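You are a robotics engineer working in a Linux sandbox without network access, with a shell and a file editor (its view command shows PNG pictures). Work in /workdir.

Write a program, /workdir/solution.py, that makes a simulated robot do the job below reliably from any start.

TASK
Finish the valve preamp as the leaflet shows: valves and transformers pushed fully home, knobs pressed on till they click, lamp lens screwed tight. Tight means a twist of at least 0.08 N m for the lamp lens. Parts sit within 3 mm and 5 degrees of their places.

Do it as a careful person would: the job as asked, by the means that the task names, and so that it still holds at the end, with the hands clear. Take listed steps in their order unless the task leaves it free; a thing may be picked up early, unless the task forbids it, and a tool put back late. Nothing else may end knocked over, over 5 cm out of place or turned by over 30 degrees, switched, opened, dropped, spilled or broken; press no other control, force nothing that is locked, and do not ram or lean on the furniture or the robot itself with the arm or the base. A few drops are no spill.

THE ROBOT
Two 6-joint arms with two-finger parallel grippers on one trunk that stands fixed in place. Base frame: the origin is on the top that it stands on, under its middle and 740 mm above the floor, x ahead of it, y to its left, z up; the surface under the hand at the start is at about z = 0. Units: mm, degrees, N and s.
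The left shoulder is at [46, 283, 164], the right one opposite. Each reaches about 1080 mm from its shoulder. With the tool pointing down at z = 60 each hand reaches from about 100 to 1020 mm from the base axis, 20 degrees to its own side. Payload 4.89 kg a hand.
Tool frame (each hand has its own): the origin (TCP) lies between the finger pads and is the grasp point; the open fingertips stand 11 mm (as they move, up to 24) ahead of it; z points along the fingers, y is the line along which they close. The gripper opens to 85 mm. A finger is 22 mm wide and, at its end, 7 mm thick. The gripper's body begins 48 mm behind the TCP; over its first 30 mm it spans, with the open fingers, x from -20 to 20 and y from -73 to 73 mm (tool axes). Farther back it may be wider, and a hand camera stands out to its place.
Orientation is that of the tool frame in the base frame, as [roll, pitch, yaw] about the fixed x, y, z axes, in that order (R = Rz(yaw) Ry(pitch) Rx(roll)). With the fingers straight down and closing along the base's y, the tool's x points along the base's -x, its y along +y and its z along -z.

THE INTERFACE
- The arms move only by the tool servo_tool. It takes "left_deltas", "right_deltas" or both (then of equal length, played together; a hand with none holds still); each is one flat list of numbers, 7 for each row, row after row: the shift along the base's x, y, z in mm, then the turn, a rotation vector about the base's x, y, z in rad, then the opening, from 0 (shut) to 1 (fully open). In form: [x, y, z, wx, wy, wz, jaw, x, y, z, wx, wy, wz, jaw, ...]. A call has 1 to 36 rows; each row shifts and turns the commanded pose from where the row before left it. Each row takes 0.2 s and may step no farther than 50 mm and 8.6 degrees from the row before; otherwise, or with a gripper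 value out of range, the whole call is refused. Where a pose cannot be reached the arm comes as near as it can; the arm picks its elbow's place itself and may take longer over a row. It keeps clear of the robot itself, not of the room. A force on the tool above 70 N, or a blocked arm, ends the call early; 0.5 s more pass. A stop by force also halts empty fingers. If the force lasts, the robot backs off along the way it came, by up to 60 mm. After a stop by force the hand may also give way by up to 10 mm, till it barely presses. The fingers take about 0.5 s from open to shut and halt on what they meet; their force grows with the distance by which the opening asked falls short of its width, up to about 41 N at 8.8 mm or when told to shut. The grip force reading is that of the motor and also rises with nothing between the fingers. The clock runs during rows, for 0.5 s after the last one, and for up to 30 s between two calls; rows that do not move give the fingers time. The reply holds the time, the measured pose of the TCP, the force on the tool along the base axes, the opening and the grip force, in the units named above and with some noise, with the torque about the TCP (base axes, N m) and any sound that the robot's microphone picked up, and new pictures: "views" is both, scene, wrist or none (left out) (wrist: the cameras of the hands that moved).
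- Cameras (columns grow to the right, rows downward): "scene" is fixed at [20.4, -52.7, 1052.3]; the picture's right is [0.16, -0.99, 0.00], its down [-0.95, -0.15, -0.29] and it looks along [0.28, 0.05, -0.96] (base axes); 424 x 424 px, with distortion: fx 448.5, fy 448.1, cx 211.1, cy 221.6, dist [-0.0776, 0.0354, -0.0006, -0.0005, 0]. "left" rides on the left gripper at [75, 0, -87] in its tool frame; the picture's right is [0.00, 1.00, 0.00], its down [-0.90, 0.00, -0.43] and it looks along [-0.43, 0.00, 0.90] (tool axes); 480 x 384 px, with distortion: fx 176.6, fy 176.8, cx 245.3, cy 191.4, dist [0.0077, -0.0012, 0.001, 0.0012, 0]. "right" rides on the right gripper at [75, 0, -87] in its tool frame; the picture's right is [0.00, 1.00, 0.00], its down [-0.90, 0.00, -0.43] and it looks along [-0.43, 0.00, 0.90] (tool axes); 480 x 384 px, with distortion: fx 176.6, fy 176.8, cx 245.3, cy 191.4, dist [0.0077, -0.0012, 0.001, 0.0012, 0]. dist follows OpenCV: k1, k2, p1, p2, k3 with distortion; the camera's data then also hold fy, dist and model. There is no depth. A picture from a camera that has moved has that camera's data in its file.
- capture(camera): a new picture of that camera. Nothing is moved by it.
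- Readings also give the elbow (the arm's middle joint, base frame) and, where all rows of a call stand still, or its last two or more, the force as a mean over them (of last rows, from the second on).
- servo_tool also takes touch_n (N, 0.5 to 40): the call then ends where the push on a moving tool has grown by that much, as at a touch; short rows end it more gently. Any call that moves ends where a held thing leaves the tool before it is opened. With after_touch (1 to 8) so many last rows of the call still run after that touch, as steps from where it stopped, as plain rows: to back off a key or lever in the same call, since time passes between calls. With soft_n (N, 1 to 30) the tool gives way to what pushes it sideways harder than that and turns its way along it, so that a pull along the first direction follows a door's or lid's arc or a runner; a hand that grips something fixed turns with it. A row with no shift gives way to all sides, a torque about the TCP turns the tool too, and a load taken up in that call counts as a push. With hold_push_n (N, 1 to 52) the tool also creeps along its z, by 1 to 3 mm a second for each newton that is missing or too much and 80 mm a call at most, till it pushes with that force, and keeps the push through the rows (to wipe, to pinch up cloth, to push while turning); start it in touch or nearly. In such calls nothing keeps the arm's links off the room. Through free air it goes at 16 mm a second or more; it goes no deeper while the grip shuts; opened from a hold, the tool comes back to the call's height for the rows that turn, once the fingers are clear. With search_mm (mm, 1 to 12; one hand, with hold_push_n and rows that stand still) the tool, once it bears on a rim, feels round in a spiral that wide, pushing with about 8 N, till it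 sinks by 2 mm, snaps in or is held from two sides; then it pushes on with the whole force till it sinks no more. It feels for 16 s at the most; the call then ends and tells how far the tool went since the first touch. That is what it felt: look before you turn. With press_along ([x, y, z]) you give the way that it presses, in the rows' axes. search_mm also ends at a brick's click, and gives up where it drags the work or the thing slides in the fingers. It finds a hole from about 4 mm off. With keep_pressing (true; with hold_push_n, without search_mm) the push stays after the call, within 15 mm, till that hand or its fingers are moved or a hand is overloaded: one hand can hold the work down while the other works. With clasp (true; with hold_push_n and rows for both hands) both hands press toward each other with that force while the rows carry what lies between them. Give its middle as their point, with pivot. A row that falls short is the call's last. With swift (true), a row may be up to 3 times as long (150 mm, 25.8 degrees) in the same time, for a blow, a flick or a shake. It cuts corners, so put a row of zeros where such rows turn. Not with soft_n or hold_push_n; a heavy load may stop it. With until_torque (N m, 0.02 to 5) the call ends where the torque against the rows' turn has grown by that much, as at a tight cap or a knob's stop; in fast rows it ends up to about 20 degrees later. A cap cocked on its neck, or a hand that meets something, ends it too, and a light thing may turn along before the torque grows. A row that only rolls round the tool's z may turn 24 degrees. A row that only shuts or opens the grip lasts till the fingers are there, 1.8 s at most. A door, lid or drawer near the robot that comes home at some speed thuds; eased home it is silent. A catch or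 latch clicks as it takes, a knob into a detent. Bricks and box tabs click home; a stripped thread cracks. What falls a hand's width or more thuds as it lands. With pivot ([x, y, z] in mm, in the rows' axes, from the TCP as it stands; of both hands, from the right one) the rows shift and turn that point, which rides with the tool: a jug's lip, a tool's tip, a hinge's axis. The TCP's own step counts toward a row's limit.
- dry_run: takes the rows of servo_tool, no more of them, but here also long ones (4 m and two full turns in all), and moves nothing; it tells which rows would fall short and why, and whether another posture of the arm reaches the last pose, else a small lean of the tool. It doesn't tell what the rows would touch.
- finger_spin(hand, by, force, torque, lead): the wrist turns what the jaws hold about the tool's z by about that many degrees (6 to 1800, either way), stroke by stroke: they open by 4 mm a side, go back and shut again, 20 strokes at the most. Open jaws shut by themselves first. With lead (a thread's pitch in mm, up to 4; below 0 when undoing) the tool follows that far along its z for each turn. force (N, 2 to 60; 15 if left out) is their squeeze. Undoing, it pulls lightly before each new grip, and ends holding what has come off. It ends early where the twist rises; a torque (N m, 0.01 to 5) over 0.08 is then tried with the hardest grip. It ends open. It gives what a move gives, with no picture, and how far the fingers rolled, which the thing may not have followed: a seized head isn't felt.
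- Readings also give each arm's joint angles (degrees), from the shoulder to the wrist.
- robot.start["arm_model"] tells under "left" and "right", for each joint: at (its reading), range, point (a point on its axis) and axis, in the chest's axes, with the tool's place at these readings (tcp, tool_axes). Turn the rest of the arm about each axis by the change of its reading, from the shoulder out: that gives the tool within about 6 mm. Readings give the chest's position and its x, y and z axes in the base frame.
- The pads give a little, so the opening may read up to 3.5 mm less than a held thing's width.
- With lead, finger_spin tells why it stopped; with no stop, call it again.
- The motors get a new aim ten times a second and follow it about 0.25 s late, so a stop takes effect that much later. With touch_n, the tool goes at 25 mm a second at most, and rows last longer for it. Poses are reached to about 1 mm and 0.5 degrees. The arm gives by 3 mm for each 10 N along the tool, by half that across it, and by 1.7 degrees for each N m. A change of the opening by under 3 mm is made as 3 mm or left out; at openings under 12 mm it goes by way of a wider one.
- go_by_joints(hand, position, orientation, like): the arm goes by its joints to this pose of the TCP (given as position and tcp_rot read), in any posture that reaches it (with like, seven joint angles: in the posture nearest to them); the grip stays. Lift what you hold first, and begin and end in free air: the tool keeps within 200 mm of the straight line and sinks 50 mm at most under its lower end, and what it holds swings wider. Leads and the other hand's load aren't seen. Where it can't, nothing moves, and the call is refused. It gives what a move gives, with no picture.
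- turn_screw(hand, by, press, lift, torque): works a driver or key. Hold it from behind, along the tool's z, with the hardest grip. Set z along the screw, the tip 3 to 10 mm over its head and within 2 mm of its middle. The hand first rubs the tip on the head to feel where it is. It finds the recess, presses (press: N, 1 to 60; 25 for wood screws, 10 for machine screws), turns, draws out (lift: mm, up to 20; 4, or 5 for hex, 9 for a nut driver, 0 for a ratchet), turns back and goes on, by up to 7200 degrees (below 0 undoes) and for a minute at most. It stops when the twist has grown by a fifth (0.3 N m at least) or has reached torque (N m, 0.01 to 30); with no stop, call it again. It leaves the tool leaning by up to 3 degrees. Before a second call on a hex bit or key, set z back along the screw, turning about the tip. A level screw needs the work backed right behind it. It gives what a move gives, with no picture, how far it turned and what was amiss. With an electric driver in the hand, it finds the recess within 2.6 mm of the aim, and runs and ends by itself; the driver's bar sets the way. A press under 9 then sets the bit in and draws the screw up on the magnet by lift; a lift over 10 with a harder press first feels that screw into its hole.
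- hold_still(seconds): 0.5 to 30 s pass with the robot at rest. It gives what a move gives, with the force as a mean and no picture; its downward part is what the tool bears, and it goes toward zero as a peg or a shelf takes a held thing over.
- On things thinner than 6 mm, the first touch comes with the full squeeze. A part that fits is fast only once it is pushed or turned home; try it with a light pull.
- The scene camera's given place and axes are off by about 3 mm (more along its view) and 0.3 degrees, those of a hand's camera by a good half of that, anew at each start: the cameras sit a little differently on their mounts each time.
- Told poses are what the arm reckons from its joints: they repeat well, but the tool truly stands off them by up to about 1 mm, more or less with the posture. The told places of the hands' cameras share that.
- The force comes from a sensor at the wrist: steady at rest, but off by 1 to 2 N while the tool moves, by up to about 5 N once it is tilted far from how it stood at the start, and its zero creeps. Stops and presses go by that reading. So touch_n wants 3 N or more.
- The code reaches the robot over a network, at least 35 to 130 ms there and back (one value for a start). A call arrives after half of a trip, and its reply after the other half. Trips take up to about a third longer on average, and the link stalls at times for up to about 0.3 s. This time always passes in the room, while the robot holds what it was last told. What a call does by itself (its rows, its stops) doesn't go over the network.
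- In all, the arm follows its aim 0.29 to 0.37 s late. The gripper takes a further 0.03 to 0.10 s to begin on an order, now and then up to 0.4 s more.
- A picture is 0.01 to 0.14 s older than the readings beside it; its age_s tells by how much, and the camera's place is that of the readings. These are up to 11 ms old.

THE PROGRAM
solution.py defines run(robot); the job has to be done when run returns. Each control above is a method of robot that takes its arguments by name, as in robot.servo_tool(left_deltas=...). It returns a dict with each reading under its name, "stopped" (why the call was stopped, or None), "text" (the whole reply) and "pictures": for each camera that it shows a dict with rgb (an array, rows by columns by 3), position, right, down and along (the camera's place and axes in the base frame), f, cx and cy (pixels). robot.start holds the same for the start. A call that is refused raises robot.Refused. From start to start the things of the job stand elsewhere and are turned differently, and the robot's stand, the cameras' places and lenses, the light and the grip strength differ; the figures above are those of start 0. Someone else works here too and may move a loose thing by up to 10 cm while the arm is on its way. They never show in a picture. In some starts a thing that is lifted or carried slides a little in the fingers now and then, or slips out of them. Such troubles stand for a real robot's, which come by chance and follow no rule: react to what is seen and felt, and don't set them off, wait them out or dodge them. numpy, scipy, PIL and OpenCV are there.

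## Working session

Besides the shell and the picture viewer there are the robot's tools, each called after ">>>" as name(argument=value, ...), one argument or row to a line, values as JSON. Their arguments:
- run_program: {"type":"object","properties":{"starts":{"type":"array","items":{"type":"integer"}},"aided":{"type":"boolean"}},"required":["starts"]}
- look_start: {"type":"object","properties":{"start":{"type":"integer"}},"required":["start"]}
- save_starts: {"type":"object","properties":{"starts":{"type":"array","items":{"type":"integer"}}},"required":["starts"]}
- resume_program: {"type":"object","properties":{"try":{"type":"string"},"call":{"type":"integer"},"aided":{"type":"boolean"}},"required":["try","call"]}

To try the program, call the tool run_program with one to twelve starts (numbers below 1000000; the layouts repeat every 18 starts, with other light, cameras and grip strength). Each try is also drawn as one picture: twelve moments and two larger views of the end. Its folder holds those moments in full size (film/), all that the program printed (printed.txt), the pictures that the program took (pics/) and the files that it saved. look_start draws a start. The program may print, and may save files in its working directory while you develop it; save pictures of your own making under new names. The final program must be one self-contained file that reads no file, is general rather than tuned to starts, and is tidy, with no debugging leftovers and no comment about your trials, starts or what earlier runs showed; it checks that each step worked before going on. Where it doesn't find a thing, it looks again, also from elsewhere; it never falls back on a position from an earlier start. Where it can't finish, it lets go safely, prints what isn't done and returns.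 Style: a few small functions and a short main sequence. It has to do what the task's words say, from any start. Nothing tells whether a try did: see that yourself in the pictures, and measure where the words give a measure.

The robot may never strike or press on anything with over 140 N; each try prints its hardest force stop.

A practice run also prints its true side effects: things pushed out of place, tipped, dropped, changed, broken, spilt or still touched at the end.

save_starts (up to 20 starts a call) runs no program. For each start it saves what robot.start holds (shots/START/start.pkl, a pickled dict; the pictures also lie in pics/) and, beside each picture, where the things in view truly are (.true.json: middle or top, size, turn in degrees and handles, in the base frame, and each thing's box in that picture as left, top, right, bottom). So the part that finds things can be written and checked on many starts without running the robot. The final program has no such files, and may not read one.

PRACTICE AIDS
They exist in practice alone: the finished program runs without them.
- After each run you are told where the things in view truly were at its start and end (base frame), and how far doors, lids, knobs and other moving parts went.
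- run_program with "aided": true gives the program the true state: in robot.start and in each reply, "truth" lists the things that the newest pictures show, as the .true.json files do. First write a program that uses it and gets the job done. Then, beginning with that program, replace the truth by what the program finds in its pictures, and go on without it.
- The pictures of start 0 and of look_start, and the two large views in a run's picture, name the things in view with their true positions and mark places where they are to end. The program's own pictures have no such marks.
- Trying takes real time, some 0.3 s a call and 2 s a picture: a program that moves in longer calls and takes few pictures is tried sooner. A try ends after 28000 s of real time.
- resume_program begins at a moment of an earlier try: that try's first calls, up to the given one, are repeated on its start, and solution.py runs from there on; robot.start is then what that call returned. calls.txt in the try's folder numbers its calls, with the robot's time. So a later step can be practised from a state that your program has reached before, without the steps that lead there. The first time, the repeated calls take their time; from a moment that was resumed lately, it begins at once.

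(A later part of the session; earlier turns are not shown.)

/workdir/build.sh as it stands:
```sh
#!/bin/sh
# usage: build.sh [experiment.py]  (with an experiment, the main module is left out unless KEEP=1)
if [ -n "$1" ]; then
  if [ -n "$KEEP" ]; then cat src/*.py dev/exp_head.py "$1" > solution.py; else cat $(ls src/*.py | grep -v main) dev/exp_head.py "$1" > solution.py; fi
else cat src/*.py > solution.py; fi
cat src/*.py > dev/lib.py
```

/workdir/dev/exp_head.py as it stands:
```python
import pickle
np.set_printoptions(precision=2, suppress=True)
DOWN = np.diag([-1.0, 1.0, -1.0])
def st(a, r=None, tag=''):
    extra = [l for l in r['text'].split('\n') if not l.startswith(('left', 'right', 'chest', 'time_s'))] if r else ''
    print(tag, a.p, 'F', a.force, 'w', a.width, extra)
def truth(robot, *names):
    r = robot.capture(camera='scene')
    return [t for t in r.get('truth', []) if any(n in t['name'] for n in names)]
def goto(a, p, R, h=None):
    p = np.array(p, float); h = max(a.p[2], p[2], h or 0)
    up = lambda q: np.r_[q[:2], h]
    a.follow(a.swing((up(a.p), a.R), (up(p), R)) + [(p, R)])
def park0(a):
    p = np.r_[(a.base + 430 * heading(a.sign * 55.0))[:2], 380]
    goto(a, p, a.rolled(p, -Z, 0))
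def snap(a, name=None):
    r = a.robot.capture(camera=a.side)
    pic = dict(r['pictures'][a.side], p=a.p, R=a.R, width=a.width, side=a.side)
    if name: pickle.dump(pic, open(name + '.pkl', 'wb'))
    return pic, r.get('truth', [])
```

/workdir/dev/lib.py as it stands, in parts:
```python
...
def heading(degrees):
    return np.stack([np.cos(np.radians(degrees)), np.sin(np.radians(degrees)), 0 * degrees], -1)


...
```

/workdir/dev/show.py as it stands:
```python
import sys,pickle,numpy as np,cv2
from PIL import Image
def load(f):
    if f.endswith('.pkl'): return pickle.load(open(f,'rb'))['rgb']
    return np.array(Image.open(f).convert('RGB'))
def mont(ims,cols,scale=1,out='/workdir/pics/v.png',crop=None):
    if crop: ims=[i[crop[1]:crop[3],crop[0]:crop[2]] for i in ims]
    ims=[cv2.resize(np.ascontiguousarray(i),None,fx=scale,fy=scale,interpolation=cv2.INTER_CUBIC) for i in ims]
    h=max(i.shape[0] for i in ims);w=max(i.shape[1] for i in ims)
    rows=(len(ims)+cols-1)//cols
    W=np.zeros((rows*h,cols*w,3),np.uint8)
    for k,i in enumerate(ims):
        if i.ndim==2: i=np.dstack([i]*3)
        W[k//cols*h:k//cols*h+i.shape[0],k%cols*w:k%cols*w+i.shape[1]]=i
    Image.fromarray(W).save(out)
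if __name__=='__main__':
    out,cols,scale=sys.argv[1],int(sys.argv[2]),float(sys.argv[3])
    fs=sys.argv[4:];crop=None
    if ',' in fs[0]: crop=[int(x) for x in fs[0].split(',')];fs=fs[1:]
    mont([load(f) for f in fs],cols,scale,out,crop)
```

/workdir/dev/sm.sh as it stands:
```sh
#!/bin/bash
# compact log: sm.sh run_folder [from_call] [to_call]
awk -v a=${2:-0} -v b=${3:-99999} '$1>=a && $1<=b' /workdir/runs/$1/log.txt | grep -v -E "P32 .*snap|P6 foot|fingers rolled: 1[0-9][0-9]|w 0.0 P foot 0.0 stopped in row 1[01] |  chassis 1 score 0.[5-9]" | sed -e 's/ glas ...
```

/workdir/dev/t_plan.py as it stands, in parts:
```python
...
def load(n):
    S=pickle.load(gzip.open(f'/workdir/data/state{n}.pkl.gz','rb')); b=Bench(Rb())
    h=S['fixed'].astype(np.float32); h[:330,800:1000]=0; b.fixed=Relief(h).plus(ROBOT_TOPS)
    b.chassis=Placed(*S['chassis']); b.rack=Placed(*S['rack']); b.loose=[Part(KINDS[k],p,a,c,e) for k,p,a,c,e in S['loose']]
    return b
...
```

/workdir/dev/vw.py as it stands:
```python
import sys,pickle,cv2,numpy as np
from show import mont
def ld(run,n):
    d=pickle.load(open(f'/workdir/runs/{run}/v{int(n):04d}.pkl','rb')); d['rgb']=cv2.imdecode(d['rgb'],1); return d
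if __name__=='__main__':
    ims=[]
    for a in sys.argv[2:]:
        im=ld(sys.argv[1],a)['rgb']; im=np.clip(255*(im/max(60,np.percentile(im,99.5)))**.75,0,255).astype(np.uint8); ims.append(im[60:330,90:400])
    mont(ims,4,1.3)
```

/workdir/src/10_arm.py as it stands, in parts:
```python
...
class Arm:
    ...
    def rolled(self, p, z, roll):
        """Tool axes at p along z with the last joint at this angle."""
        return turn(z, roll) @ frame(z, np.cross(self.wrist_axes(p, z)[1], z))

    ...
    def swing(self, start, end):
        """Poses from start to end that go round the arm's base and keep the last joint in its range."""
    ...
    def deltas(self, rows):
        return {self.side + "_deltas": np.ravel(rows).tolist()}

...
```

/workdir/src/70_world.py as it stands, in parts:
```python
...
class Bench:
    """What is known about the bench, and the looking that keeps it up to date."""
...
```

```bash
cd /workdir/dev; cat off.py rv.py; python - <<E
import pickle,gzip,numpy as np
for n in range(18):
    try:
        S=pickle.load(gzip.open(f'/workdir/data/state{n}.pkl.gz','rb')); print(n,S['chassis'][0].round(),round(S['chassis'][1],1),S['rack'][0].round(),[ (k[:4],*p[:2].round().astype(int).tolist()) for k,p,a,c,e in S['loose'] if k in('knob','lamp lens')])
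    except Exception as e: print(n,e)
s=pickle.load(open('/workdir/shots/0/start.pkl','rb')); print(s['arm_model']['left']['range'])
E
```

```text
import sys,pickle,time; sys.path.insert(0,'/workdir/dev')
from lib import *
from show import mont
np.set_printoptions(precision=2,suppress=True,linewidth=160)
SETS=[0,1,3,4,6,7,8,9,10,12,13,15,16,17]
class FakeArm:
    def __init__(s,side): s.side=side; s.offset=np.zeros(3); s.hand_eye=np.zeros(6)
def mkview(arms,p):
    a=arms[p['side']]; a.p=p['p']+a.offset; a.R=p['R']; a.width=p['width']; v=View(a,p); v.rgb=p['rgb']; v.part=p.get('part'); return v
def loadset(n,kinds=('survey','cal','close'),cal=True,colours=True):
    D=pickle.load(open(f'/workdir/data/set{n}.pkl','rb')); arms={s:FakeArm(s) for s in ('left','right')}
    if cal:
        C=pickle.load(open(f'/workdir/data/cal{n}.pkl','rb')); D['chassis']=Placed(*C['chassis'])
        for s in arms: arms[s].hand_eye,arms[s].offset,arms[s].table_colour=C[s]
    for k in kinds:
        D[k]=[mkview(arms,p) for p in D[k]]
        if cal and colours:
            for v in D[k]: v.sort_colours()
    D['arms']=arms
    return D
from off import *
from vw import ld
import gzip,glob
KINDS={k.name:k for k in KIT}
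class Rb: start=pickle.load(open('/workdir/shots/0/start.pkl','rb'))
def bench_of(run):
    S=pickle.load(gzip.open(f'/workdir/runs/{run}/state.pkl.gz','rb')); b=Bench(Rb())
    b.fixed=Relief(S['fixed'].astype(np.float32)); b.chassis=Placed(*S['chassis']); b.rack=Placed(*S['rack']); b.deck=S['deck']
    b.loose=[Part(KINDS[k],p,a,c,e) for k,p,a,c,e in S['loose']]
    for a in b.arms: a.hand_eye,a.offset,a.table_colour=S['arms'][a.side]
    return b
def view_of(b,run,n):
    d=ld(run,n); a=b.arms[d['side']=='left']; o=b.partner(a); a.p,a.R,a.width=d['p']+a.offset,d['R'],d['width']; o.p,o.R,o.width=d['other']
    a.held,o.held=(h and Part(KINDS[h[0]],h[1],h[2]) for h in d['held'])
    v=View(a,d); v.hide_hand(o); v.sort_colours(); v.truth=d['truth']; return v
def numbers(run): return [int(f[-8:-4]) for f in sorted(glob.glob(f'/workdir/runs/{run}/v*.pkl'))]
0 [350. 205.   0.] 0.0 [370. -95.   0.] [('lamp', 175, 74), ('knob', 223, 62), ('knob', 124, -1), ('knob', 57, -68)]
1 [350. 305.   0.] 0.0 [370.   5.   0.] [('lamp', 299, -96), ('knob', 272, 27), ('knob', 483, 210), ('knob', 179, -83)]
2 [299. 255.   1.] 0.2 [319. -45.   0.] [('lamp', 216, 0), ('knob', 432, 65), ('knob', 428, 143), ('knob', 59, 70)]
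3 [350. 205.   0.] 0.0 [370. -95.   0.] [('lamp', 530, -223), ('knob', 159, -174), ('knob', 149, -232), ('knob', 616, -165)]
4 [350. 205.   0.] 0.0 [370. -95.   0.] [('lamp', 299, -229), ('knob', 203, -60), ('knob', 251, 10), ('knob', 135, 152)]
5 [301. 256.   0.] -0.1 [321. -45.   0.] [('lamp', 115, -2), ('knob', 225, 15), ('knob', 64, 168), ('knob', 496, -127)]
6 [300. 155.   0.] 0.0 [ 320. -145.    0.] [('lamp', 269, -274), ('knob', 427, 33), ('knob', 202, -235), ('knob', 104, -6)]
7 [350. 205.   0.] 0.0 [370. -95.   0.] [('lamp', 483, 129), ('knob', 269, -69), ('knob', 540, -166), ('knob', 204, -186)]
8 [350. 205.   0.] 0.0 [370. -95.   0.] [('lamp', 522, -216), ('knob', 268, -174), ('knob', 178, -73), ('knob', 126, -7)]
9 [350. 305.   0.] 0.0 [370.   5.   0.] [('lamp', 438, -113), ('knob', 270, -19), ('knob', 210, -59), ('knob', 231, -168)]
10 [350. 205.   0.] 0.0 [370. -95.   0.] [('lamp', 198, -13), ('knob', 231, -165), ('knob', 172, -75), ('knob', 270, 12)]
11 [349. 206.  -0.] 0.2 [369. -94.   0.] [('lamp', 481, 29), ('knob', 262, -96), ('knob', 123, -24), ('knob', 164, -127)]
12 [350. 305.   0.] 0.0 [369.   5.   0.] [('lamp', 223, 122), ('knob', 265, 42), ('knob', 44, 114), ('knob', 98, 2)]
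13 [350. 205.   0.] 0.0 [370. -95.   0.] [('lamp', 485, -212), ('knob', 93, -73), ('knob', 163, -243), ('knob', 129, 102)]
14 [350. 206.   0.] -0.1 [370. -94.   0.] [('lamp', 161, 42), ('knob', 371, -203), ('knob', 368, 16), ('knob', 203, -225)]
15 [350. 255.   0.] 0.0 [370. -45.   0.] [('lamp', 299, -177), ('knob', 122, 68), ('knob', 164, 0), ('knob', 115, -142)]
16 [350. 255.   0.] 0.0 [370. -45.   0.] [('lamp', 186, -88), ('knob', 376, 63), ('knob', 251, -31), ('knob', 243, -249)]
17 [350. 305.   0.] 0.0 [369.   5.   0.] [('lamp', 193, 171), ('knob', 526, -89), ('knob', 484, 118), ('knob', 207, 14)]
[[-170.0, 170.0], [-95.0, 112.0], [0.0, 0.0], [2.0, 164.0], [-66.0, 273.0], [-170.0, 170.0], [-175.0, 175.0]]
```

View /workdir/runs/032_start2/film.png

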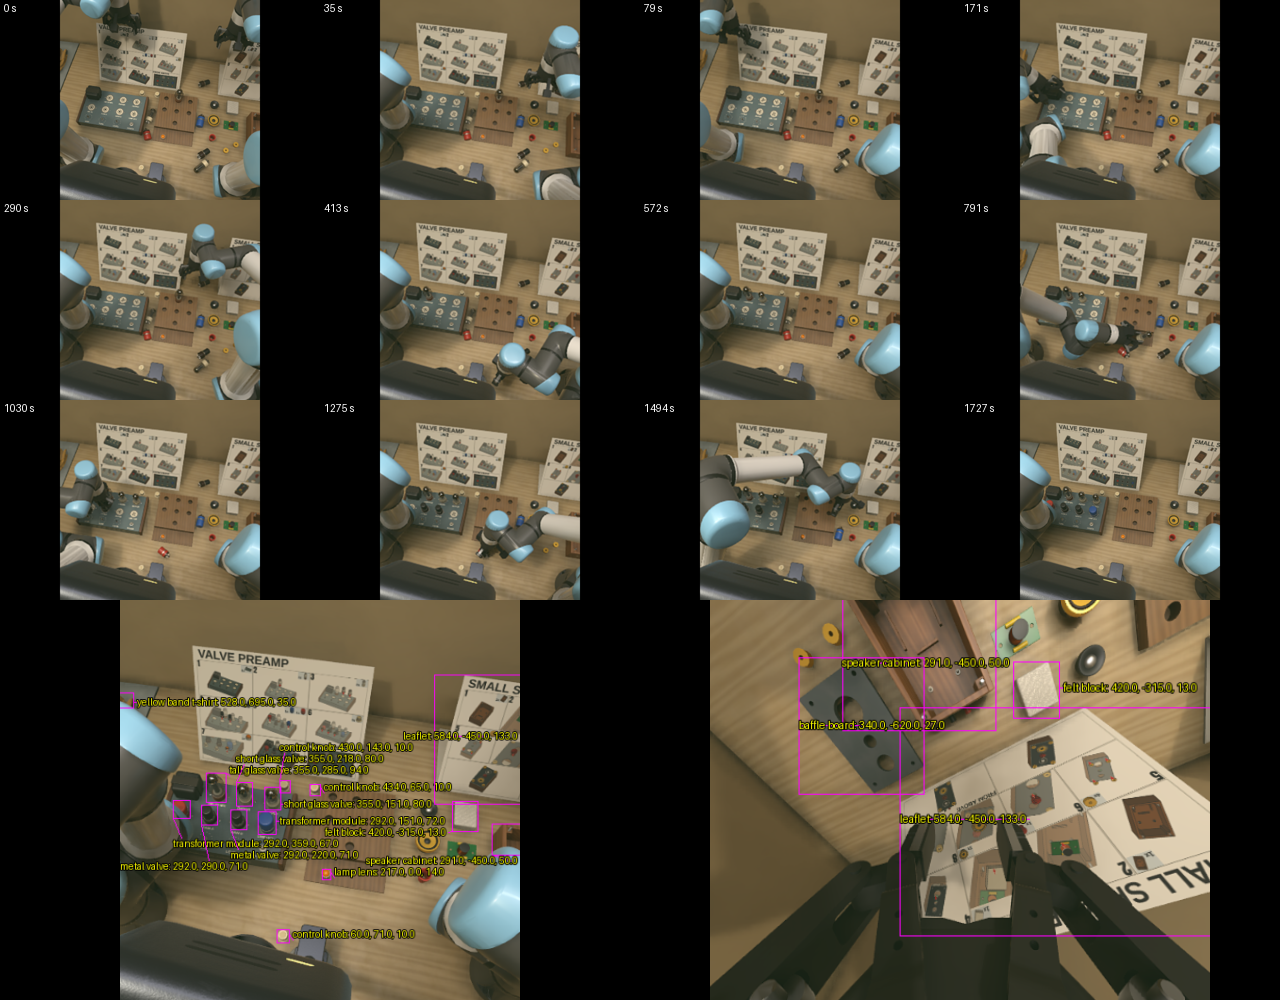

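```bash
cd /workdir; cat > dev/e20.py <<'E'
def run(robot):
    b=Bench(robot); r,l=b.arms
    for az,rad,z in ((45,400,300),(80,480,300),(100,480,300),(120,480,300)):
        p=np.r_[(l.base+rad*heading(float(az)))[:2],z]; R=l.rolled(p,-Z,0)
        goto(l,p,R,330); print('left',az,l.p,l.robot.hold_still(seconds=.5)['left_elbow'])
        robot.capture(camera='left')
        if az==45:
            q=np.array([400,100,330.]); goto(r,q,r.rolled(q,-Z,0),330)
        for s in ((240,359),(240,409)):
          out=[]
          for roll in (-135,-90,-45,0,45,90,135):
            q=np.array([*s,85.]); S=r.rolled(q,-Z,roll)
            poses=r.swing((np.r_[r.p[:2],200],r.R),(q+115*Z,S))+[(q,S)]
            rows=r.rows(poses,1000,90); t=robot.dry_run(**r.deltas(rows))['text']
            out.append('ok' if 'every row' in t else t[t.find('(')+1:][:70])
          print(s,out)
    q=np.array([240,359,85.]); S=l.rolled(q,-Z,0)
    p=np.r_[(l.base+400*heading(0.))[:2],330]; goto(r,*r.rest,330); goto(l,p,l.rolled(p,-Z,0),330)
    print(robot.dry_run(**l.deltas(l.rows(l.swing((l.p,l.R),(q+200*Z,S))+[(q,S)],1000,90)))['text'])
E
./build.sh dev/e20.py
```

```text
(no output)
```

>>> run_program(
  starts=[2],
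  aided=true,
)

```text
start 2: the program ran to its end; ended at 34 s after 72 calls; force stops 0; side effects: none; picture: runs/033_start2/film.png
truly, at the start (base frame, mm): tall glass valve middle [415.0, -45.0, 62.0], turned -90.0 degrees; short glass valve middle [110.0, -191.0, 16.0], turned 76.0 degrees; short glass valve middle [308.0, 76.0, 16.0], turned 72.0 degrees; transformer module middle [217.0, 76.0, 17.0], turned 112.0 degrees; metal valve middle [535.0, -162.0, 16.0], turned 14.0 degrees; metal valve middle [166.0, -192.0, 16.0], turned 41.0 degrees; transformer module middle [327.0, -165.0, 17.0], turned -98.0 degrees; control knob middle [430.0, 143.0, 10.0], turned -112.0 degrees; control knob middle [60.0, 71.0, 10.0], turned -22.0 degrees; control knob middle [434.0, 65.0, 10.0], turned 132.0 degrees; lamp lens middle [217.0, 0.0, 14.0], turned -167.0 degrees; leaflet middle [570.0, 170.0, 133.0], turned -90.0 degrees; tweeter middle [420.0, -225.0, 12.0], turned -90.0 degrees; leaflet middle [584.0, -450.0, 133.0], turned -90.0 degrees; felt block middle [420.0, -315.0, 13.0], turned -90.0 degrees; woofer middle [330.0, -225.0, 19.0], turned -90.0 degrees
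truly, at the end (base frame, mm): tall glass valve middle [415.0, -45.0, 62.0], turned -90.0 degrees; short glass valve middle [110.0, -191.0, 16.0], turned 76.0 degrees; short glass valve middle [308.0, 76.0, 16.0], turned 72.0 degrees; transformer module middle [217.0, 76.0, 17.0], turned 112.0 degrees; metal valve middle [535.0, -162.0, 16.0], turned 14.0 degrees; metal valve middle [166.0, -192.0, 16.0], turned 41.0 degrees; transformer module middle [327.0, -165.0, 17.0], turned -98.0 degrees; control knob middle [430.0, 143.0, 10.0], turned -112.0 degrees; control knob middle [60.0, 71.0, 10.0], turned -22.0 degrees; control knob middle [434.0, 65.0, 10.0], turned 132.0 degrees; lamp lens middle [217.0, 0.0, 14.0], turned -167.0 degrees; leaflet middle [584.0, -450.0, 133.0], turned -90.0 degrees; speaker cabinet middle [291.0, -450.0, 50.0], turned -90.0 degrees; baffle board middle [340.0, -620.0, 27.0], turned -90.0 degrees; felt block middle [420.0, -315.0, 13.0], turned -90.0 degrees; baffle rest middle [319.0, -620.0, 11.0], turned -90.0 degrees
'row 11: the arm would meet the other arm; short by 15.0 mm and 5.0 deg', 'row 9: the arm would meet the other arm; short by 5.0 mm and 1.0 degre', 'row 9: the arm would meet the other arm; short by 38.0 mm and 2.0 degr', 'row 8: the arm would meet the other arm; short by 3.0 mm and 0.0 degre', 'row 11: the arm would meet the other arm; short by 15.0 mm and 3.0 deg', 'row 14: the arm would meet the other arm; short by 20.0 mm and 6.0 deg']
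left 100 [-23.2 892.7 299.9] [79.1, 398.0, 587.8]
(240, 359) ['row 17: the arm would meet the other arm; short by 7.0 mm and 3.0 degr', 'row 14: the arm would meet the other arm; short by 111.0 mm and 0.0 de', 'row 11: the arm would meet the other arm; short by 84.0 mm and 0.0 deg', 'row 11: the arm would meet the other arm; short by 115.0 mm and 0.0 de', 'row 10: the arm would meet the other arm; short by 28.0 mm and 2.0 deg', 'row 14: the arm would meet the other arm; short by 113.0 mm and 0.0 de', 'row 17: the arm would meet the other arm; short by 6.0 mm and 2.0 degr']
(240, 409) ['row 16: the arm would meet the other arm; short by 10.0 mm and 4.0 deg', 'row 13: the arm would meet the other arm; short by 28.0 mm and 9.0 deg', 'row 11: the arm would meet the other arm; short by 29.0 mm and 5.0 deg', 'row 10: the arm would meet the other arm; short by 27.0 mm and 2.0 deg', 'row 10: the arm would meet the other arm; short by 33.0 mm and 2.0 deg', 'row 13: the arm would meet the other arm; short by 33.0 mm and 6.0 deg', 'row 16: the arm would meet the other arm; short by 22.0 mm and 7.0 deg']
left 120 [-180.   836.2  299.6] [84.1, 406.1, 588.0]
(240, 359) ['ok', 'ok', 'ok', 'ok', 'ok', 'ok', 'row 19: the arm would meet the other arm; short by 48.0 mm and 0.0 deg']
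(240, 409) ['row 18: the arm would meet the other arm; short by 18.0 mm and 8.0 deg', 'row 14: the arm would meet the other arm; short by 55.0 mm and 0.0 deg', 'row 12: the arm would meet the other arm; short by 74.0 mm and 0.0 deg', 'row 11: the arm would meet the other arm; short by 10.0 mm and 1.0 deg', 'row 11: the arm would meet the other arm; short by 21.0 mm and 1.0 deg', 'row 14: the arm would meet the other arm; short by 98.0 mm and 0.0 deg', 'row 18: the arm would meet the other arm; short by 20.0 mm and 6.0 deg']
left hand would fall short: row 9 (row 9: the arm would meet the robot's body; short by 65.0 mm and 0.0 degrees; no clear posture reaches the last pose from here; it does with the tool turned by [5.0, 14.0, 0.0] degrees about the base axes)
```

```bash
cd /workdir; dev/sm.sh 032_start6 | grep -n -A14 "===== knob" | cut -c1-220 | head -60; echo; dev/sm.sh 032_start17 | grep -A24 "===== knob third" | head -44 | cut -c1-220
```

```text
89: 701 1457 ===== knob first shaft real 2558 dry 27
90- 719 1495 inspect l knob(426 34 10)  c0.66 e0.43 moved (0.0 -0.0 0.0) err(0.4 0.9 0.0) tilt0
91- 722 1504 WAY l knob(426 34 10)  c0.66 e0.43 room8 lean0 at30 open35 fin l
92- 730 1520  last look (0.2 -0.1 0.0) c0.50 e0.38 err(0.4 0.9 0.0) tilt0
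93- 731 1524    l (425.6 34.0 34.8) F (-0.1 -0.1 2.2) w 35.5 P foot 0.0 stopped in row 10 (left hand): touch
94- 734 1528 !!! SETBACK the left hand did not get the knob 
95- 734 1528 RECOVER
96: 734 1528 ===== knob first shaft real 2616 dry 27
97- 751 1562 inspect l knob(104 -5 10)  c0.53 e0.37 moved (-0.8 -0.6 0.0) err(-0.8 1.1 0.0) tilt0
98- 754 1572 WAY l knob(104 -5 10)  c0.53 e0.37 room8 lean0 at30 open35 fin l
99- 763 1593  last look (0.3 0.2 0.0) c0.16 e0.30 err(-0.8 1.1 0.0) tilt0
100- 766 1599  take l w 21.2 of 21.5 miss (-0.2 -0.9 0.3) F (-0.3 -0.4 1.4) held (-3.8 -0.0 20.1) (0.00 0.00 -1.00)
101- 773 1614  seat l roll 7 w 21.2 err(1.4 0.6 -0.4) tilt0
102- 779 1633    l (237.0 260.4 85.9) F (0.6 -2.0 1.8) w 21.2 P8 foot 54.9 the left tool went since the first touch: [0.0, 0.7, 0.2] / stopped in row 3 (left hand): it sank a
103- 779 1633  hole at (1.0 -0.1 0.4) tool (-1.0 0.2 -0.4) dips 2 (12.3 11.1)
104- 780 1635    l (237.2 260.3 85.7) F (-0.9 -0.5 7.5) w 21.2 P8 foot 54.8 
105- 791 1655  HOME 
106: 791 1655 ===== knob second shaft real 2738 dry 27
107- 809 1685 inspect r knob(427 34 10)  c0.65 e0.39 moved (0.3 -0.0 0.0) err(0.8 0.8 0.0) tilt0
108- 813 1698 WAY r knob(427 34 10)  c0.65 e0.39 room8 lean0 at30 open35 fin r
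109- 821 1712  last look (0.9 -0.1 0.0) c0.50 e0.41 err(0.8 0.8 0.0) tilt0
110- 822 1716    r (427.2 34.1 35.5) F (0.1 -0.5 1.2) w 35.5 P foot 0.0 stopped in row 10 (right hand): touch
111- 825 1720 !!! SETBACK the right hand did not get the knob 
112- 825 1720 RECOVER
113: 825 1720 ===== knob second shaft real 2803 dry 28
114- 843 1749 inspect r knob(427 34 10)  c0.65 e0.40 moved (-0.0 -0.0 0.0) err(0.7 0.8 0.0) tilt0
115- 847 1762 WAY r knob(427 34 10)  c0.65 e0.40 room8 lean0 at30 open35 fin r
116- 855 1777  last look (0.3 -0.2 0.0) c0.57 e0.40 err(0.7 0.8 0.0) tilt0
117- 856 1781    r (426.3 34.6 35.5) F (0.4 -0.1 1.6) w 36.0 P foot 0.0 stopped in row 10 (right hand): touch
118- 859 1784 !!! SETBACK the right hand did not get the knob 
119- 859 1784 RECOVER
120: 859 1784 ===== knob second shaft real 2860 dry 29
121- 883 1816 inspect r knob(427 34 10)  c0.67 e0.39 moved (-0.0 0.1 0.0) err(0.7 0.9 0.0) tilt0
122- 887 1829 WAY r knob(427 34 10)  c0.67 e0.39 room8 lean0 at30 open35 fin r
123- 895 1844  last look (0.4 -0.1 0.0) c0.55 e0.41 err(0.7 0.9 0.0) tilt0
124- 896 1847    r (427.2 33.7 35.9) F (0.5 -0.8 1.3) w 36.0 P foot 0.0 stopped in row 9 (right hand): touch
125- 899 1851 !!! SETBACK the right hand did not get the knob 
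126- 899 1851 RECOVER
127: 899 1851 ===== knob second shaft real 2921 dry 36
128- 917 1880 inspect r knob(427 34 10)  c0.65 e0.40 moved (0.2 -0.3 0.0) err(0.9 0.6 0.0) tilt0
129- 921 1893 WAY r knob(427 34 10)  c0.65 e0.40 room8 lean0 at30 open35 fin r
130- 929 1908  last look (0.4 0.1 0.0) c0.57 e0.42 err(0.9 0.6 0.0) tilt0
131- 930 1911    r (426.4 34.4 35.9) F (0.3 -0.4 1.1) w 35.2 P foot 0.0 stopped in row 10 (right hand): touch
132- 933 1915 !!! SETBACK the right hand did not get the knob 
133- 933 1915 RECOVER
134: 933 1915 ===== knob second shaft real 2986 dry 37
135- 951 1944 inspect r knob(427 34 10)  c0.66 e0.39 moved (-0.4 0.3 0.0) err(0.5 0.9 0.0) tilt0
136- 955 1957 WAY r knob(427 34 10)  c0.66 e0.39 room8 lean0 at30 open35 fin r
137- 963 1971  last look (0.5 -0.3 0.0) c0.52 e0.39 err(0.5 0.9 0.0) tilt0
138- 964 1975    r (426.4 34.3 35.1) F (0.3 -0.6 1.4) w 36.0 P foot 0.0 stopped in row 10 (right hand): touch
139- 967 1978 !!! SETBACK the right hand did not get the knob 
140- 967 1978 RECOVER
141: 967 1978 ===== knob second shaft real 3048 dry 38
142- 985 2006 inspect r knob(427 34 10)  c0.65 e0.40 moved (0.3 -0.1 0.0) err(0.9 0.8 0.0) tilt0
143- 989 2019 WAY r knob(427 34 10)  c0.65 e0.40 room8 lean0 at30 open35 fin r
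144- 997 2033  last look (0.4 -0.2 0.0) c0.53 e0.41 err(0.9 0.8 0.0) tilt0
145- 998 2036    r (427.1 34.7 35.7) F (0.9 -1.3 1.6) w 36.0 P foot 0.0 stopped in row 10 (right hand): touch
146-1001 2040 !!! SETBACK the right hand did not get the knob 
147-1001 2040 RECOVER
148:1001 2040 ===== knob second shaft real 3110 dry 39

 885 1902 ===== knob third shaft real 2967 dry 44
 903 1931 inspect r knob(528 -88 10)  c0.53 e0.39 moved (0.3 0.9 0.0) err(1.5 0.9 0.0) tilt0
 906 1941 WAY r knob(528 -88 10)  c0.53 e0.39 room8 lean0 at30 open35 fin r
 914 1956  last look (0.1 -1.0 0.0) c0.55 e0.39 err(1.5 0.9 0.0) tilt0
 917 1962  take r w 20.4 of 21.5 miss (0.0 -0.0 -0.3) F (0.1 0.7 -0.6) held (-0.1 -0.0 19.5) (0.01 0.00 -1.00)
 938 1978  seat r roll 45 w 20.4 err(0.4 0.7 -0.7) tilt0
 943 1991  hole at (1.4 -1.9 37.9) tool (-0.6 -2.2 -37.9) dips 2 (42.9 37.9)
 944 1994    r (293.2 269.3 96.7) F (-0.8 -0.3 4.1) w 20.4 P8 foot 67.0 
 952 2008    r (290.9 271.2 90.7) F (-4.0 -7.9 31.1) w 0.0 P32 foot 0.0 
 958 2021    r (290.3 271.1 90.7) F (-7.0 -13.2 47.7) w 0.0 P48 foot 0.0 
 959 2022 !!! SETBACK the knob did not click home 
 959 2022 RECOVER
 959 2022 ===== knob third shaft real 3104 dry 59
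 982 2055 inspect l knob(314 269 65)  c0.39 e0.44 moved (23.0 -2.5 0.0) err(2.4 3.5 0.7) tilt98
 987 2062 WAY l knob(314 269 65)  c0.39 e0.44 room5 lean0 at30 open35 carry
 992 2072  last look (-2.8 -3.1 0.0) c0.38 e0.30 err(2.4 3.5 0.7) tilt98
 995 2078  take l w 21.2 of 21.5 miss (0.3 -0.1 0.1) F (0.7 -1.0 0.3) held (0.2 0.0 19.9) (0.00 -0.00 -1.00)
 999 2090    l (158.9 -21.5 33.3) F (1.6 -1.0 0.8) w 20.8 P foot 2.4 stopped in row 19 (left hand): touch
1001 2092  put down knob(160 -20 13)  c0.39 e0.44
1017 2126 inspect r knob(159 -17 10)  c0.54 e0.34 moved (-1.1 2.8 -2.6) err(1.9 -0.4 -2.0) tilt98
1021 2139 WAY r knob(159 -17 10)  c0.54 e0.34 room8 lean0 at30 open35 fin r
1029 2154  last look (1.1 1.5 0.0) c0.25 e0.21 err(1.9 -0.4 -2.0) tilt98
1035 2165 !!! SETBACK the right hand did not get the knob 
1035 2165 RECOVER
1035 2165 ===== knob third shaft real 3229 dry 67
1063 2197 inspect r knob(161 -18 10)  c0.55 e0.33 moved (2.3 -0.2 0.0) err(2.2 -0.6 -2.0) tilt98
1067 2210 WAY r knob(161 -18 10)  c0.55 e0.33 room8 lean0 at30 open35 fin r
1075 2226 !!! SETBACK the knob seems to have moved 
1075 2226 RECOVER
1075 2226 ===== knob third shaft real 3282 dry 78
1093 2257 inspect r knob(161 -17 10)  c0.54 e0.33 moved (-0.2 0.1 0.0) err(2.0 -0.5 -2.0) tilt98
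1097 2269 WAY r knob(161 -17 10)  c0.54 e0.33 room8 lean0 at30 open35 fin r
1105 2285  last look (0.6 1.6 0.0) c0.27 e0.21 err(2.0 -0.5 -2.0) tilt98
1111 2296 !!! SETBACK the right hand did not get the knob 
1111 2296 RECOVER
1111 2296 ===== knob third shaft real 3340 dry 79
1139 2330 inspect l knob(162 -18 10)  c0.52 e0.36 moved (1.2 -0.9 0.0) err(1.2 -1.4 -2.0) tilt98
1143 2345 WAY l knob(162 -18 10)  c0.52 e0.36 room8 lean0 at30 open35 fin l
1151 2362  last look (1.8 -2.1 0.0) c0.18 e0.24 err(1.2 -1.4 -2.0) tilt98
1157 2372 !!! SETBACK the left hand did not get the knob 
1157 2372 RECOVER
1157 2372 ===== knob third shaft real 3406 dry 91
1174 2409 inspect l knob(165 -18 10)  c0.51 e0.36 moved (2.7 0.4 0.0) err(1.9 -1.0 -2.0) tilt98
1178 2424 WAY l knob(165 -18 10)  c0.51 e0.36 room8 lean0 at30 open35 fin l
```

```bash
cd /workdir/dev; cat vw.py; ls ../runs/032_start6/v07[0-3]*; python vw.py 032_start6 710 715 719 730; cp ../pics/v.png ../pics/v6.png; python - <<E
from vw import ld
d=ld('032_start6',730); print(d['p'],d['R'].round(2))
for t in d['truth']: print(t['name'],t.get('centre'),t.get('size'),t.get('yaw'))
E
```

```text
import sys,pickle,cv2,numpy as np
from show import mont
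def ld(run,n):
    d=pickle.load(open(f'/workdir/runs/{run}/v{int(n):04d}.pkl','rb')); d['rgb']=cv2.imdecode(d['rgb'],1); return d
if __name__=='__main__':
    ims=[]
    for a in sys.argv[2:]:
        im=ld(sys.argv[1],a)['rgb']; im=np.clip(255*(im/max(60,np.percentile(im,99.5)))**.75,0,255).astype(np.uint8); ims.append(im[60:330,90:400])
    mont(ims,4,1.3)
../runs/032_start6/v0712.pkl
../runs/032_start6/v0715.pkl
../runs/032_start6/v0719.pkl
../runs/032_start6/v0730.pkl
[426.2  33.3  64.7] [[-0.96  0.26  0.  ]
 [ 0.26  0.96 -0.  ]
 [-0.   -0.   -1.  ]]
tall glass valve [355.0, 185.0, 94.0] [43.0, 43.0, 112.0] 91.0
short glass valve [355.0, 51.0, 80.0] [32.0, 32.0, 84.0] -44.0
short glass valve [355.0, 118.0, 80.0] [32.0, 32.0, 84.0] 44.0
transformer module [292.0, 259.0, 67.0] [35.0, 35.0, 58.0] -90.0
metal valve [292.0, 120.0, 71.0] [32.0, 32.0, 66.0] 135.0
metal valve [292.0, 190.0, 71.0] [32.0, 32.0, 66.0] -90.0
transformer module [292.0, 51.0, 72.0] [35.0, 35.0, 68.0] 135.0
control knob [202.0, -235.0, 14.0] [27.0, 26.0, 20.0] 34.0
control knob [426.0, 33.0, 10.0] [27.0, 26.0, 20.0] 158.0
control knob [105.0, -6.0, 10.0] [27.0, 26.0, 20.0] 39.0
lamp lens [268.0, -274.0, 10.0] [22.0, 22.0, 20.0] 4.0
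leaflet [581.0, 39.0, 133.0] [420.0, 193.0, 265.0] -89.0
preamp chassis [300.0, 155.0, 52.0] [314.0, 184.0, 104.0] -90.0
valve rack [320.0, -145.0, 10.0] [190.0, 250.0, 20.0] -90.0
leaflet [584.0, -550.0, 133.0] [420.0, 193.0, 265.0] -90.0
felt block [420.0, -415.0, 13.0] [56.0, 66.0, 26.0] -90.0Traceback (most recent call last):
  File "/workdir/dev/vw.py", line 8, in <module>
    im=ld(sys.argv[1],a)['rgb']; im=np.clip(255*(im/max(60,np.percentile(im,99.5)))**.75,0,255).astype(np.uint8); ims.append(im[60:330,90:400])
       ~~^^^^^^^^^^^^^^^
  File "/workdir/dev/vw.py", line 4, in ld
    d=pickle.load(open(f'/workdir/runs/{run}/v{int(n):04d}.pkl','rb')); d['rgb']=cv2.imdecode(d['rgb'],1); return d
                  ~~~~^^^^^^^^^^^^^^^^^^^^^^^^^^^^^^^^^^^^^^^^^^^^^^^
FileNotFoundError: [Errno 2] No such file or directory: '/workdir/runs/032_start6/v0710.pkl'
```

```bash
cd /workdir; awk '$1+0>=915 && $1+0<=946' runs/032_start17/calls.txt | cut -c1-330; grep -E "^9[12][0-9] |^93[0-9] " runs/032_start17/dry.txt | cut -c1-170
```

```text
915 1959.7 s servo_tool
916 1961.0 s servo_tool
917 1962.4 s servo_tool
918 1964.9 s servo_tool
919 1965.3 s dry_run
920 1965.6 s dry_run
921 1966.1 s dry_run
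922 1966.4 s dry_run
923 1966.7 s dry_run
924 1967.0 s dry_run
925 1967.2 s dry_run
926 1967.7 s dry_run
927 1968.0 s dry_run
928 1968.2 s dry_run
929 1968.5 s dry_run
930 1968.7 s dry_run
931 1969.0 s dry_run
932 1969.3 s dry_run
933 1969.7 s dry_run
934 1974.8 s servo_tool
935 1975.1 s capture
936 1975.8 s dry_run
937 1978.7 s servo_tool
938 1978.9 s capture
939 1980.4 s servo_tool
940 1981.5 s servo_tool
941 1982.6 s servo_tool
942 1988.3 s servo_tool
943 1991.8 s servo_tool
944 1994.2 s servo_tool
945 1996.0 s servo_tool
946 1997.3 s servo_tool
919 right hand would fall short: row 19 (row 19: the arm would meet the other arm; short by 15.0 mm and 0.0 degrees; no clear posture reaches the last pos
920 right hand would fall short: row 20, 21, 22, 23 (row 20: the arm would meet the other arm; short by 16.0 mm and 1.0 degrees; no clear posture reaches 
921 right hand would fall short: row 20, 21, 22, 23 (row 20: the arm would meet the other arm; short by 24.0 mm and 1.0 degrees; no clear posture reaches 
922 right hand would fall short: row 15 (row 15: the arm would meet the other arm; short by 15.0 mm and 0.0 degrees; no clear posture reaches the last pos
923 right hand would fall short: row 19 (row 19: the arm would meet the other arm; short by 15.0 mm and 0.0 degrees; no clear posture reaches the last pos
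924 right hand would fall short: row 20, 21, 22, 23 (row 20: the arm would meet the other arm; short by 16.0 mm and 1.0 degrees; no clear posture reaches 
925 right hand would fall short: row 20, 21, 22, 23 (row 20: the arm would meet the other arm; short by 24.0 mm and 1.0 degrees; no clear posture reaches 
926 right hand would fall short: row 19 (row 19: the arm would meet the other arm; short by 8.0 mm and 0.0 degrees; no clear posture reaches the last pose
927 right hand would fall short: row 20, 21, 22, 23 (row 20: the arm would meet the other arm; short by 20.0 mm and 0.0 degrees; no clear posture reaches 
928 right hand would fall short: row 20, 21, 22, 23 (row 20: the arm would meet the other arm; short by 34.0 mm and 0.0 degrees; no clear posture reaches 
929 right hand would fall short: row 15 (row 15: the arm would meet the other arm; short by 8.0 mm and 0.0 degrees; no clear posture reaches the last pose
930 right hand would fall short: row 19 (row 19: the arm would meet the other arm; short by 8.0 mm and 0.0 degrees; no clear posture reaches the last pose
931 right hand would fall short: row 20, 21, 22, 23 (row 20: the arm would meet the other arm; short by 20.0 mm and 0.0 degrees; no clear posture reaches 
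932 right hand would fall short: row 20, 21, 22, 23 (row 20: the arm would meet the other arm; short by 34.0 mm and 0.0 degrees; no clear posture reaches 
```

```bash
cd /workdir; ls runs/033_start2/pics | head -20; cd dev; python - <<E
import glob,cv2
from show import mont
fs=sorted(glob.glob('../runs/033_start2/pics/*left.png'))[-4:]
mont([cv2.imread(f)[...,::-1] for f in fs],2,1.3)
E
cat show.py
```

```text
000_left.json
000_left.png
000_right.json
000_right.png
000_scene.json
000_scene.png
004_left.json
004_left.png
023_left.json
023_left.png
041_left.json
041_left.png
058_left.json
058_left.png
import sys,pickle,numpy as np,cv2
from PIL import Image
def load(f):
    if f.endswith('.pkl'): return pickle.load(open(f,'rb'))['rgb']
    return np.array(Image.open(f).convert('RGB'))
def mont(ims,cols,scale=1,out='/workdir/pics/v.png',crop=None):
    if crop: ims=[i[crop[1]:crop[3],crop[0]:crop[2]] for i in ims]
    ims=[cv2.resize(np.ascontiguousarray(i),None,fx=scale,fy=scale,interpolation=cv2.INTER_CUBIC) for i in ims]
    h=max(i.shape[0] for i in ims);w=max(i.shape[1] for i in ims)
    rows=(len(ims)+cols-1)//cols
    W=np.zeros((rows*h,cols*w,3),np.uint8)
    for k,i in enumerate(ims):
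        if i.ndim==2: i=np.dstack([i]*3)
        W[k//cols*h:k//cols*h+i.shape[0],k%cols*w:k%cols*w+i.shape[1]]=i
    Image.fromarray(W).save(out)
if __name__=='__main__':
    out,cols,scale=sys.argv[1],int(sys.argv[2]),float(sys.argv[3])
    fs=sys.argv[4:];crop=None
    if ',' in fs[0]: crop=[int(x) for x in fs[0].split(',')];fs=fs[1:]
    mont([load(f) for f in fs],cols,scale,out,crop)
```

View /workdir/pics/v.png

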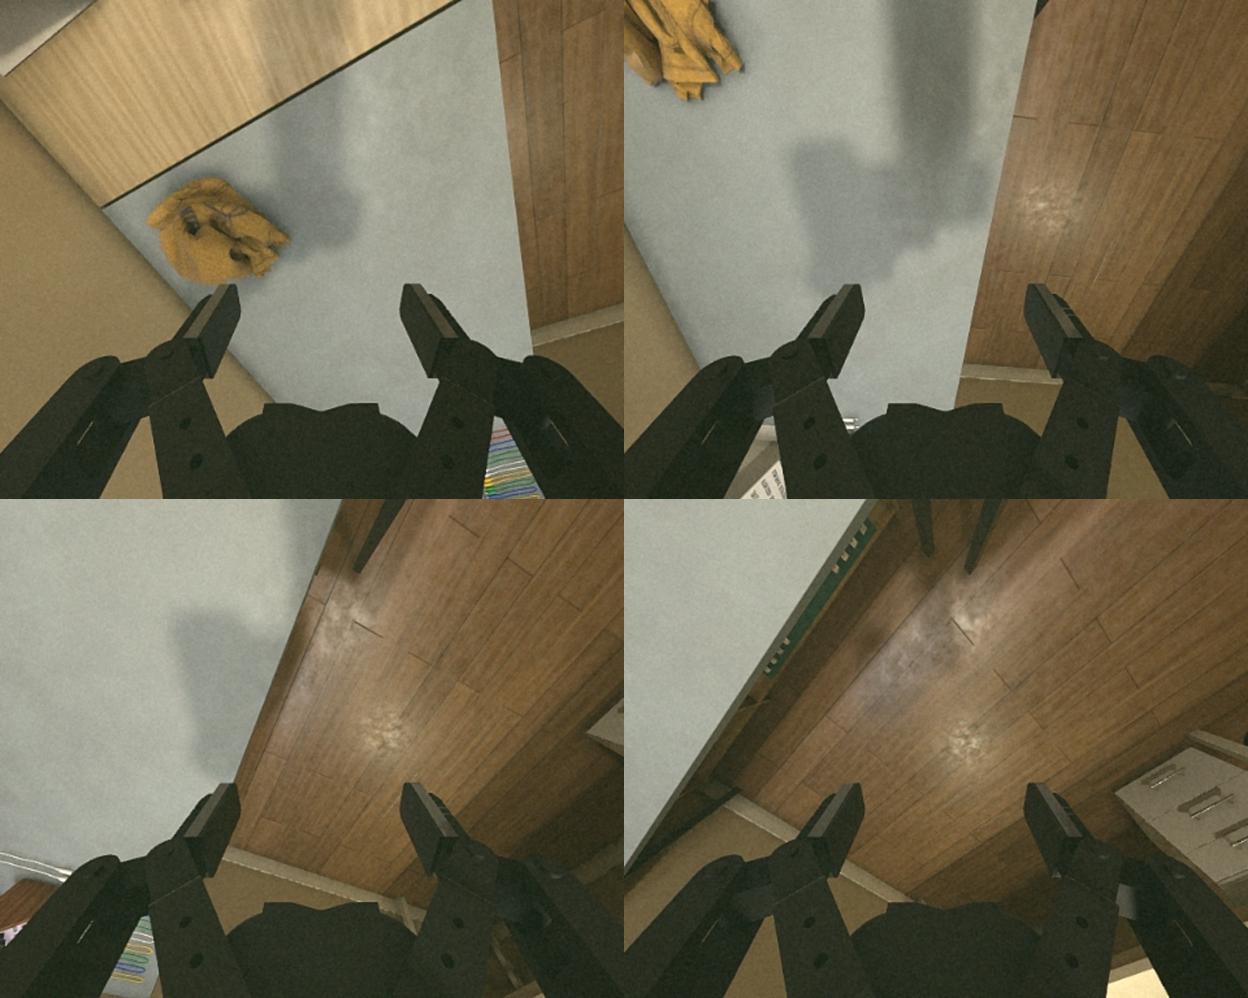

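```bash
cd /workdir; cat > solution.py <<'E'
def run(robot):
    def show(r): print(r['right_position'],r['right_contact_force'],r['time_s'],[l for l in r['text'].split('\n') if not l.startswith(('left','right','chest'))], r['right_joint angles'])
    show(robot.start)
    show(robot.servo_tool(right_deltas=[0,0,-40/21,0,0,0,0]*21+[0]*7,touch_n=4))
    show(robot.hold_still(seconds=1))
E
grep -E "^ *(78[0-9]|8[0-9][0-9]) .*hole at" runs/032_start17/log.txt; cat runs/032_start17/printed.txt | head -5
```

```text
 818 1761  hole at (0.4 -0.1 7.9) tool (-0.4 -0.2 -7.9) dips 2 (13.0 8.7)
 873 1879  hole at (1.1 0.3 0.7) tool (-1.1 0.0 -0.7) dips 2 (12.9 12.1)
Setback: the right arm can't bring the metal valve to its place
Setback: the knob did not click home
Setback: the right hand did not get the knob
Setback: the knob seems to have moved
Setback: the right hand did not get the knob
```

>>> resume_program(
  try="032_start17",
  call=941,
  aided=true,
)

```text
start 17: the program ran to its end; ended at 1989 s after 2 calls; force stops 0; side effects: pre gain knob is still touched; picture: runs/034_start17/film.png
truly, at the start (base frame, mm): tall glass valve middle [465.0, 5.0, 62.0], turned -90.0 degrees; short glass valve middle [94.0, 121.0, 15.0], turned 84.0 degrees; short glass valve middle [388.0, 124.0, 16.0], turned 93.0 degrees; transformer module middle [123.0, -85.0, 17.0], turned 40.0 degrees; metal valve middle [608.0, -62.0, 16.0], turned 29.0 degrees; metal valve middle [109.0, 56.0, 16.0], turned -173.0 degrees; transformer module middle [262.0, 40.0, 22.0], turned 174.0 degrees; control knob middle [527.0, -89.0, 10.0], turned 152.0 degrees; control knob middle [208.0, 14.0, 10.0], turned 164.0 degrees; control knob middle [485.0, 118.0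, 10.0], turned 90.0 degrees; lamp lens middle [194.0, 170.0, 10.0], turned -173.0 degrees; preamp chassis middle [350.0, 305.0, 52.0], turned -90.0 degrees; leaflet middle [623.0, 204.0, 133.0], turned -90.0 degrees; tweeter middle [470.0, -175.0, 12.0], turned -90.0 degrees; valve rack middle [370.0, 5.0, 10.0], turned -90.0 degrees; woofer middle [380.0, -175.0, 19.0], turned -90.0 degrees
truly, at the end (base frame, mm): tall glass valve middle [405.0, 335.0, 94.0], turned 90.0 degrees; short glass valve middle [405.0, 201.0, 80.0], turned 135.0 degrees; transformer module middle [342.0, 409.0, 67.0], turned -90.0 degrees; metal valve middle [342.0, 340.0, 71.0], turned -90.0 degrees; metal valve middle [342.0, 270.0, 71.0], turned -180.0 degrees; transformer module middle [342.0, 201.0, 72.0], turned -89.0 degrees; control knob middle [291.0, 271.0, 76.0], turned -147.0 degrees; control knob middle [290.0, 340.0, 65.0], turned -91.0 degrees; control knob middle [290.0, 409.0, 65.0], turned -165.0 degrees; lamp lens middle [194.0, 170.0, 10.0], turned -173.0 degrees; preamp chassis middle [350.0, 305.0, 52.0], turned -90.0 degrees; valve rack middle [370.0, 5.0, 10.0], turned -90.0 degrees; leaflet middle [623.0, 204.0, 133.0], turned -90.0 degrees; yellow band t-shirt middle [578.0, 745.0, 35.0], its own corners (two of the hem, then the upper outer ends) [[658.0, 741.0, 2.0], [583.0, 723.0, 1.0], [561.0, 844.0, 1.0], [638.0, 672.0, 3.0]], the middle of its top edge [486.0, 798.0, 2.0], 17% lying open
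[291.3, 270.7, 128.3] [-0.6, 0.7, -0.7] 1982.6 ['time_s: 1982.6'] [60.8, 35.9, 0.0, 74.7, 110.5, 89.9, 45.8]
[290.7, 271.2, 95.8] [-0.5, 0.8, 0.0] 1987.1 ['time_s: 1987.1', "stopped in row 20 (right hand): the force on the tool changed by as much as was asked; the commanded pose now lies on the row's line, as far along as the tool got"] [60.9, 37.7, 0.0, 76.8, 114.4, 89.9, 45.9]
[290.7, 271.2, 95.8] [-0.6, 0.6, -0.2] 1988.6 ['time_s: 1988.6'] [60.9, 37.7, 0.0, 76.8, 114.4, 89.9, 45.9]
```

```bash
cd /workdir; cat > dev/e20.py <<'E'
def run(robot):
    b=Bench(robot); r,l=b.arms
    for az,rad,z in ((130,450,300),(140,480,300),(150,500,300),(150,560,300)):
        p=np.r_[(l.base+rad*heading(float(az)))[:2],z]; R=l.rolled(p,-Z,0)
        goto(l,p,R,330); h=l.robot.hold_still(seconds=.5); print('left',az,l.p,h['left_elbow'],h['left_joint angles'][:2])
        if az==130:
            q=np.array([400,100,330.]); goto(r,q,r.rolled(q,-Z,0),330)
        for s in ((240,359),(225,370),(240,409),(290,409)):
          out=[]
          for roll in (-135,-90,-45,0,45,90,135):
            q=np.array([*s,85.]); S=r.rolled(q,-Z,roll)
            poses=r.swing((np.r_[r.p[:2],200],r.R),(q+115*Z,S))+[(q,S)]
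            rows=r.rows(poses,1000,90); t=robot.dry_run(**r.deltas(rows))['text']
            out.append('ok' if 'every row' in t else 'oth' if 'other arm' in t else 'no')
          print(s,*out)
E
./build.sh dev/e20.py
```

```text
(no output)
```

>>> run_program(
  starts=[2],
  aided=true,
)

```text
start 2: the program ran to its end; ended at 31 s after 122 calls; force stops 0; side effects: none; picture: runs/035_start2/film.png
truly, at the start (base frame, mm): tall glass valve middle [415.0, -45.0, 62.0], turned -90.0 degrees; short glass valve middle [110.0, -191.0, 16.0], turned 76.0 degrees; short glass valve middle [308.0, 76.0, 16.0], turned 72.0 degrees; transformer module middle [217.0, 76.0, 17.0], turned 112.0 degrees; metal valve middle [535.0, -162.0, 16.0], turned 14.0 degrees; metal valve middle [166.0, -192.0, 16.0], turned 41.0 degrees; transformer module middle [327.0, -165.0, 17.0], turned -98.0 degrees; control knob middle [430.0, 143.0, 10.0], turned -112.0 degrees; control knob middle [60.0, 71.0, 10.0], turned -22.0 degrees; control knob middle [434.0, 65.0, 10.0], turned 132.0 degrees; lamp lens middle [217.0, 0.0, 14.0], turned -167.0 degrees; leaflet middle [570.0, 170.0, 133.0], turned -90.0 degrees; tweeter middle [420.0, -225.0, 12.0], turned -90.0 degrees; leaflet middle [584.0, -450.0, 133.0], turned -90.0 degrees; felt block middle [420.0, -315.0, 13.0], turned -90.0 degrees; woofer middle [330.0, -225.0, 19.0], turned -90.0 degrees
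truly, at the end (base frame, mm): tall glass valve middle [415.0, -45.0, 62.0], turned -90.0 degrees; short glass valve middle [110.0, -191.0, 16.0], turned 76.0 degrees; short glass valve middle [308.0, 76.0, 16.0], turned 72.0 degrees; transformer module middle [217.0, 76.0, 17.0], turned 112.0 degrees; metal valve middle [535.0, -162.0, 16.0], turned 14.0 degrees; metal valve middle [166.0, -192.0, 16.0], turned 41.0 degrees; transformer module middle [327.0, -165.0, 17.0], turned -98.0 degrees; control knob middle [430.0, 143.0, 10.0], turned -112.0 degrees; control knob middle [60.0, 71.0, 10.0], turned -22.0 degrees; control knob middle [434.0, 65.0, 10.0], turned 132.0 degrees; lamp lens middle [217.0, 0.0, 14.0], turned -167.0 degrees; leaflet middle [570.0, 170.0, 133.0], turned -90.0 degrees; preamp chassis middle [300.0, 255.0, 52.0], turned -90.0 degrees; valve rack middle [320.0, -45.0, 10.0], turned -90.0 degrees
left 130 [-230.1  764.4  300.4] [114.9, 392.9, 585.0] [-147.4, -8.2]
(240, 359) ok ok ok ok ok ok ok
(225, 370) ok ok ok ok ok oth ok
(240, 409) ok ok ok ok oth oth oth
(290, 409) ok ok ok ok ok ok ok
left 140 [-307.9  728.7  300. ] [88.0, 415.1, 588.1] [-156.2, -3.7]
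(240, 359) ok ok ok ok ok ok ok
(225, 370) ok ok ok ok ok oth ok
(240, 409) ok ok ok ok ok oth ok
(290, 409) ok ok ok ok ok ok ok
left 150 [-372.1  670.4  300.5] [69.0, 425.0, 589.0] [-165.4, -1.1]
(240, 359) ok ok ok ok ok ok ok
(225, 370) ok ok ok ok ok oth ok
(240, 409) ok ok ok ok ok oth ok
(290, 409) ok ok ok ok ok ok ok
left 150 [-425.5  700.2  299.4] [10.9, 442.2, 586.1] [-163.9, 7.2]
(240, 359) ok ok ok ok ok ok ok
(225, 370) ok ok ok ok ok oth ok
(240, 409) ok ok ok ok ok oth ok
(290, 409) ok ok ok ok ok ok ok
```

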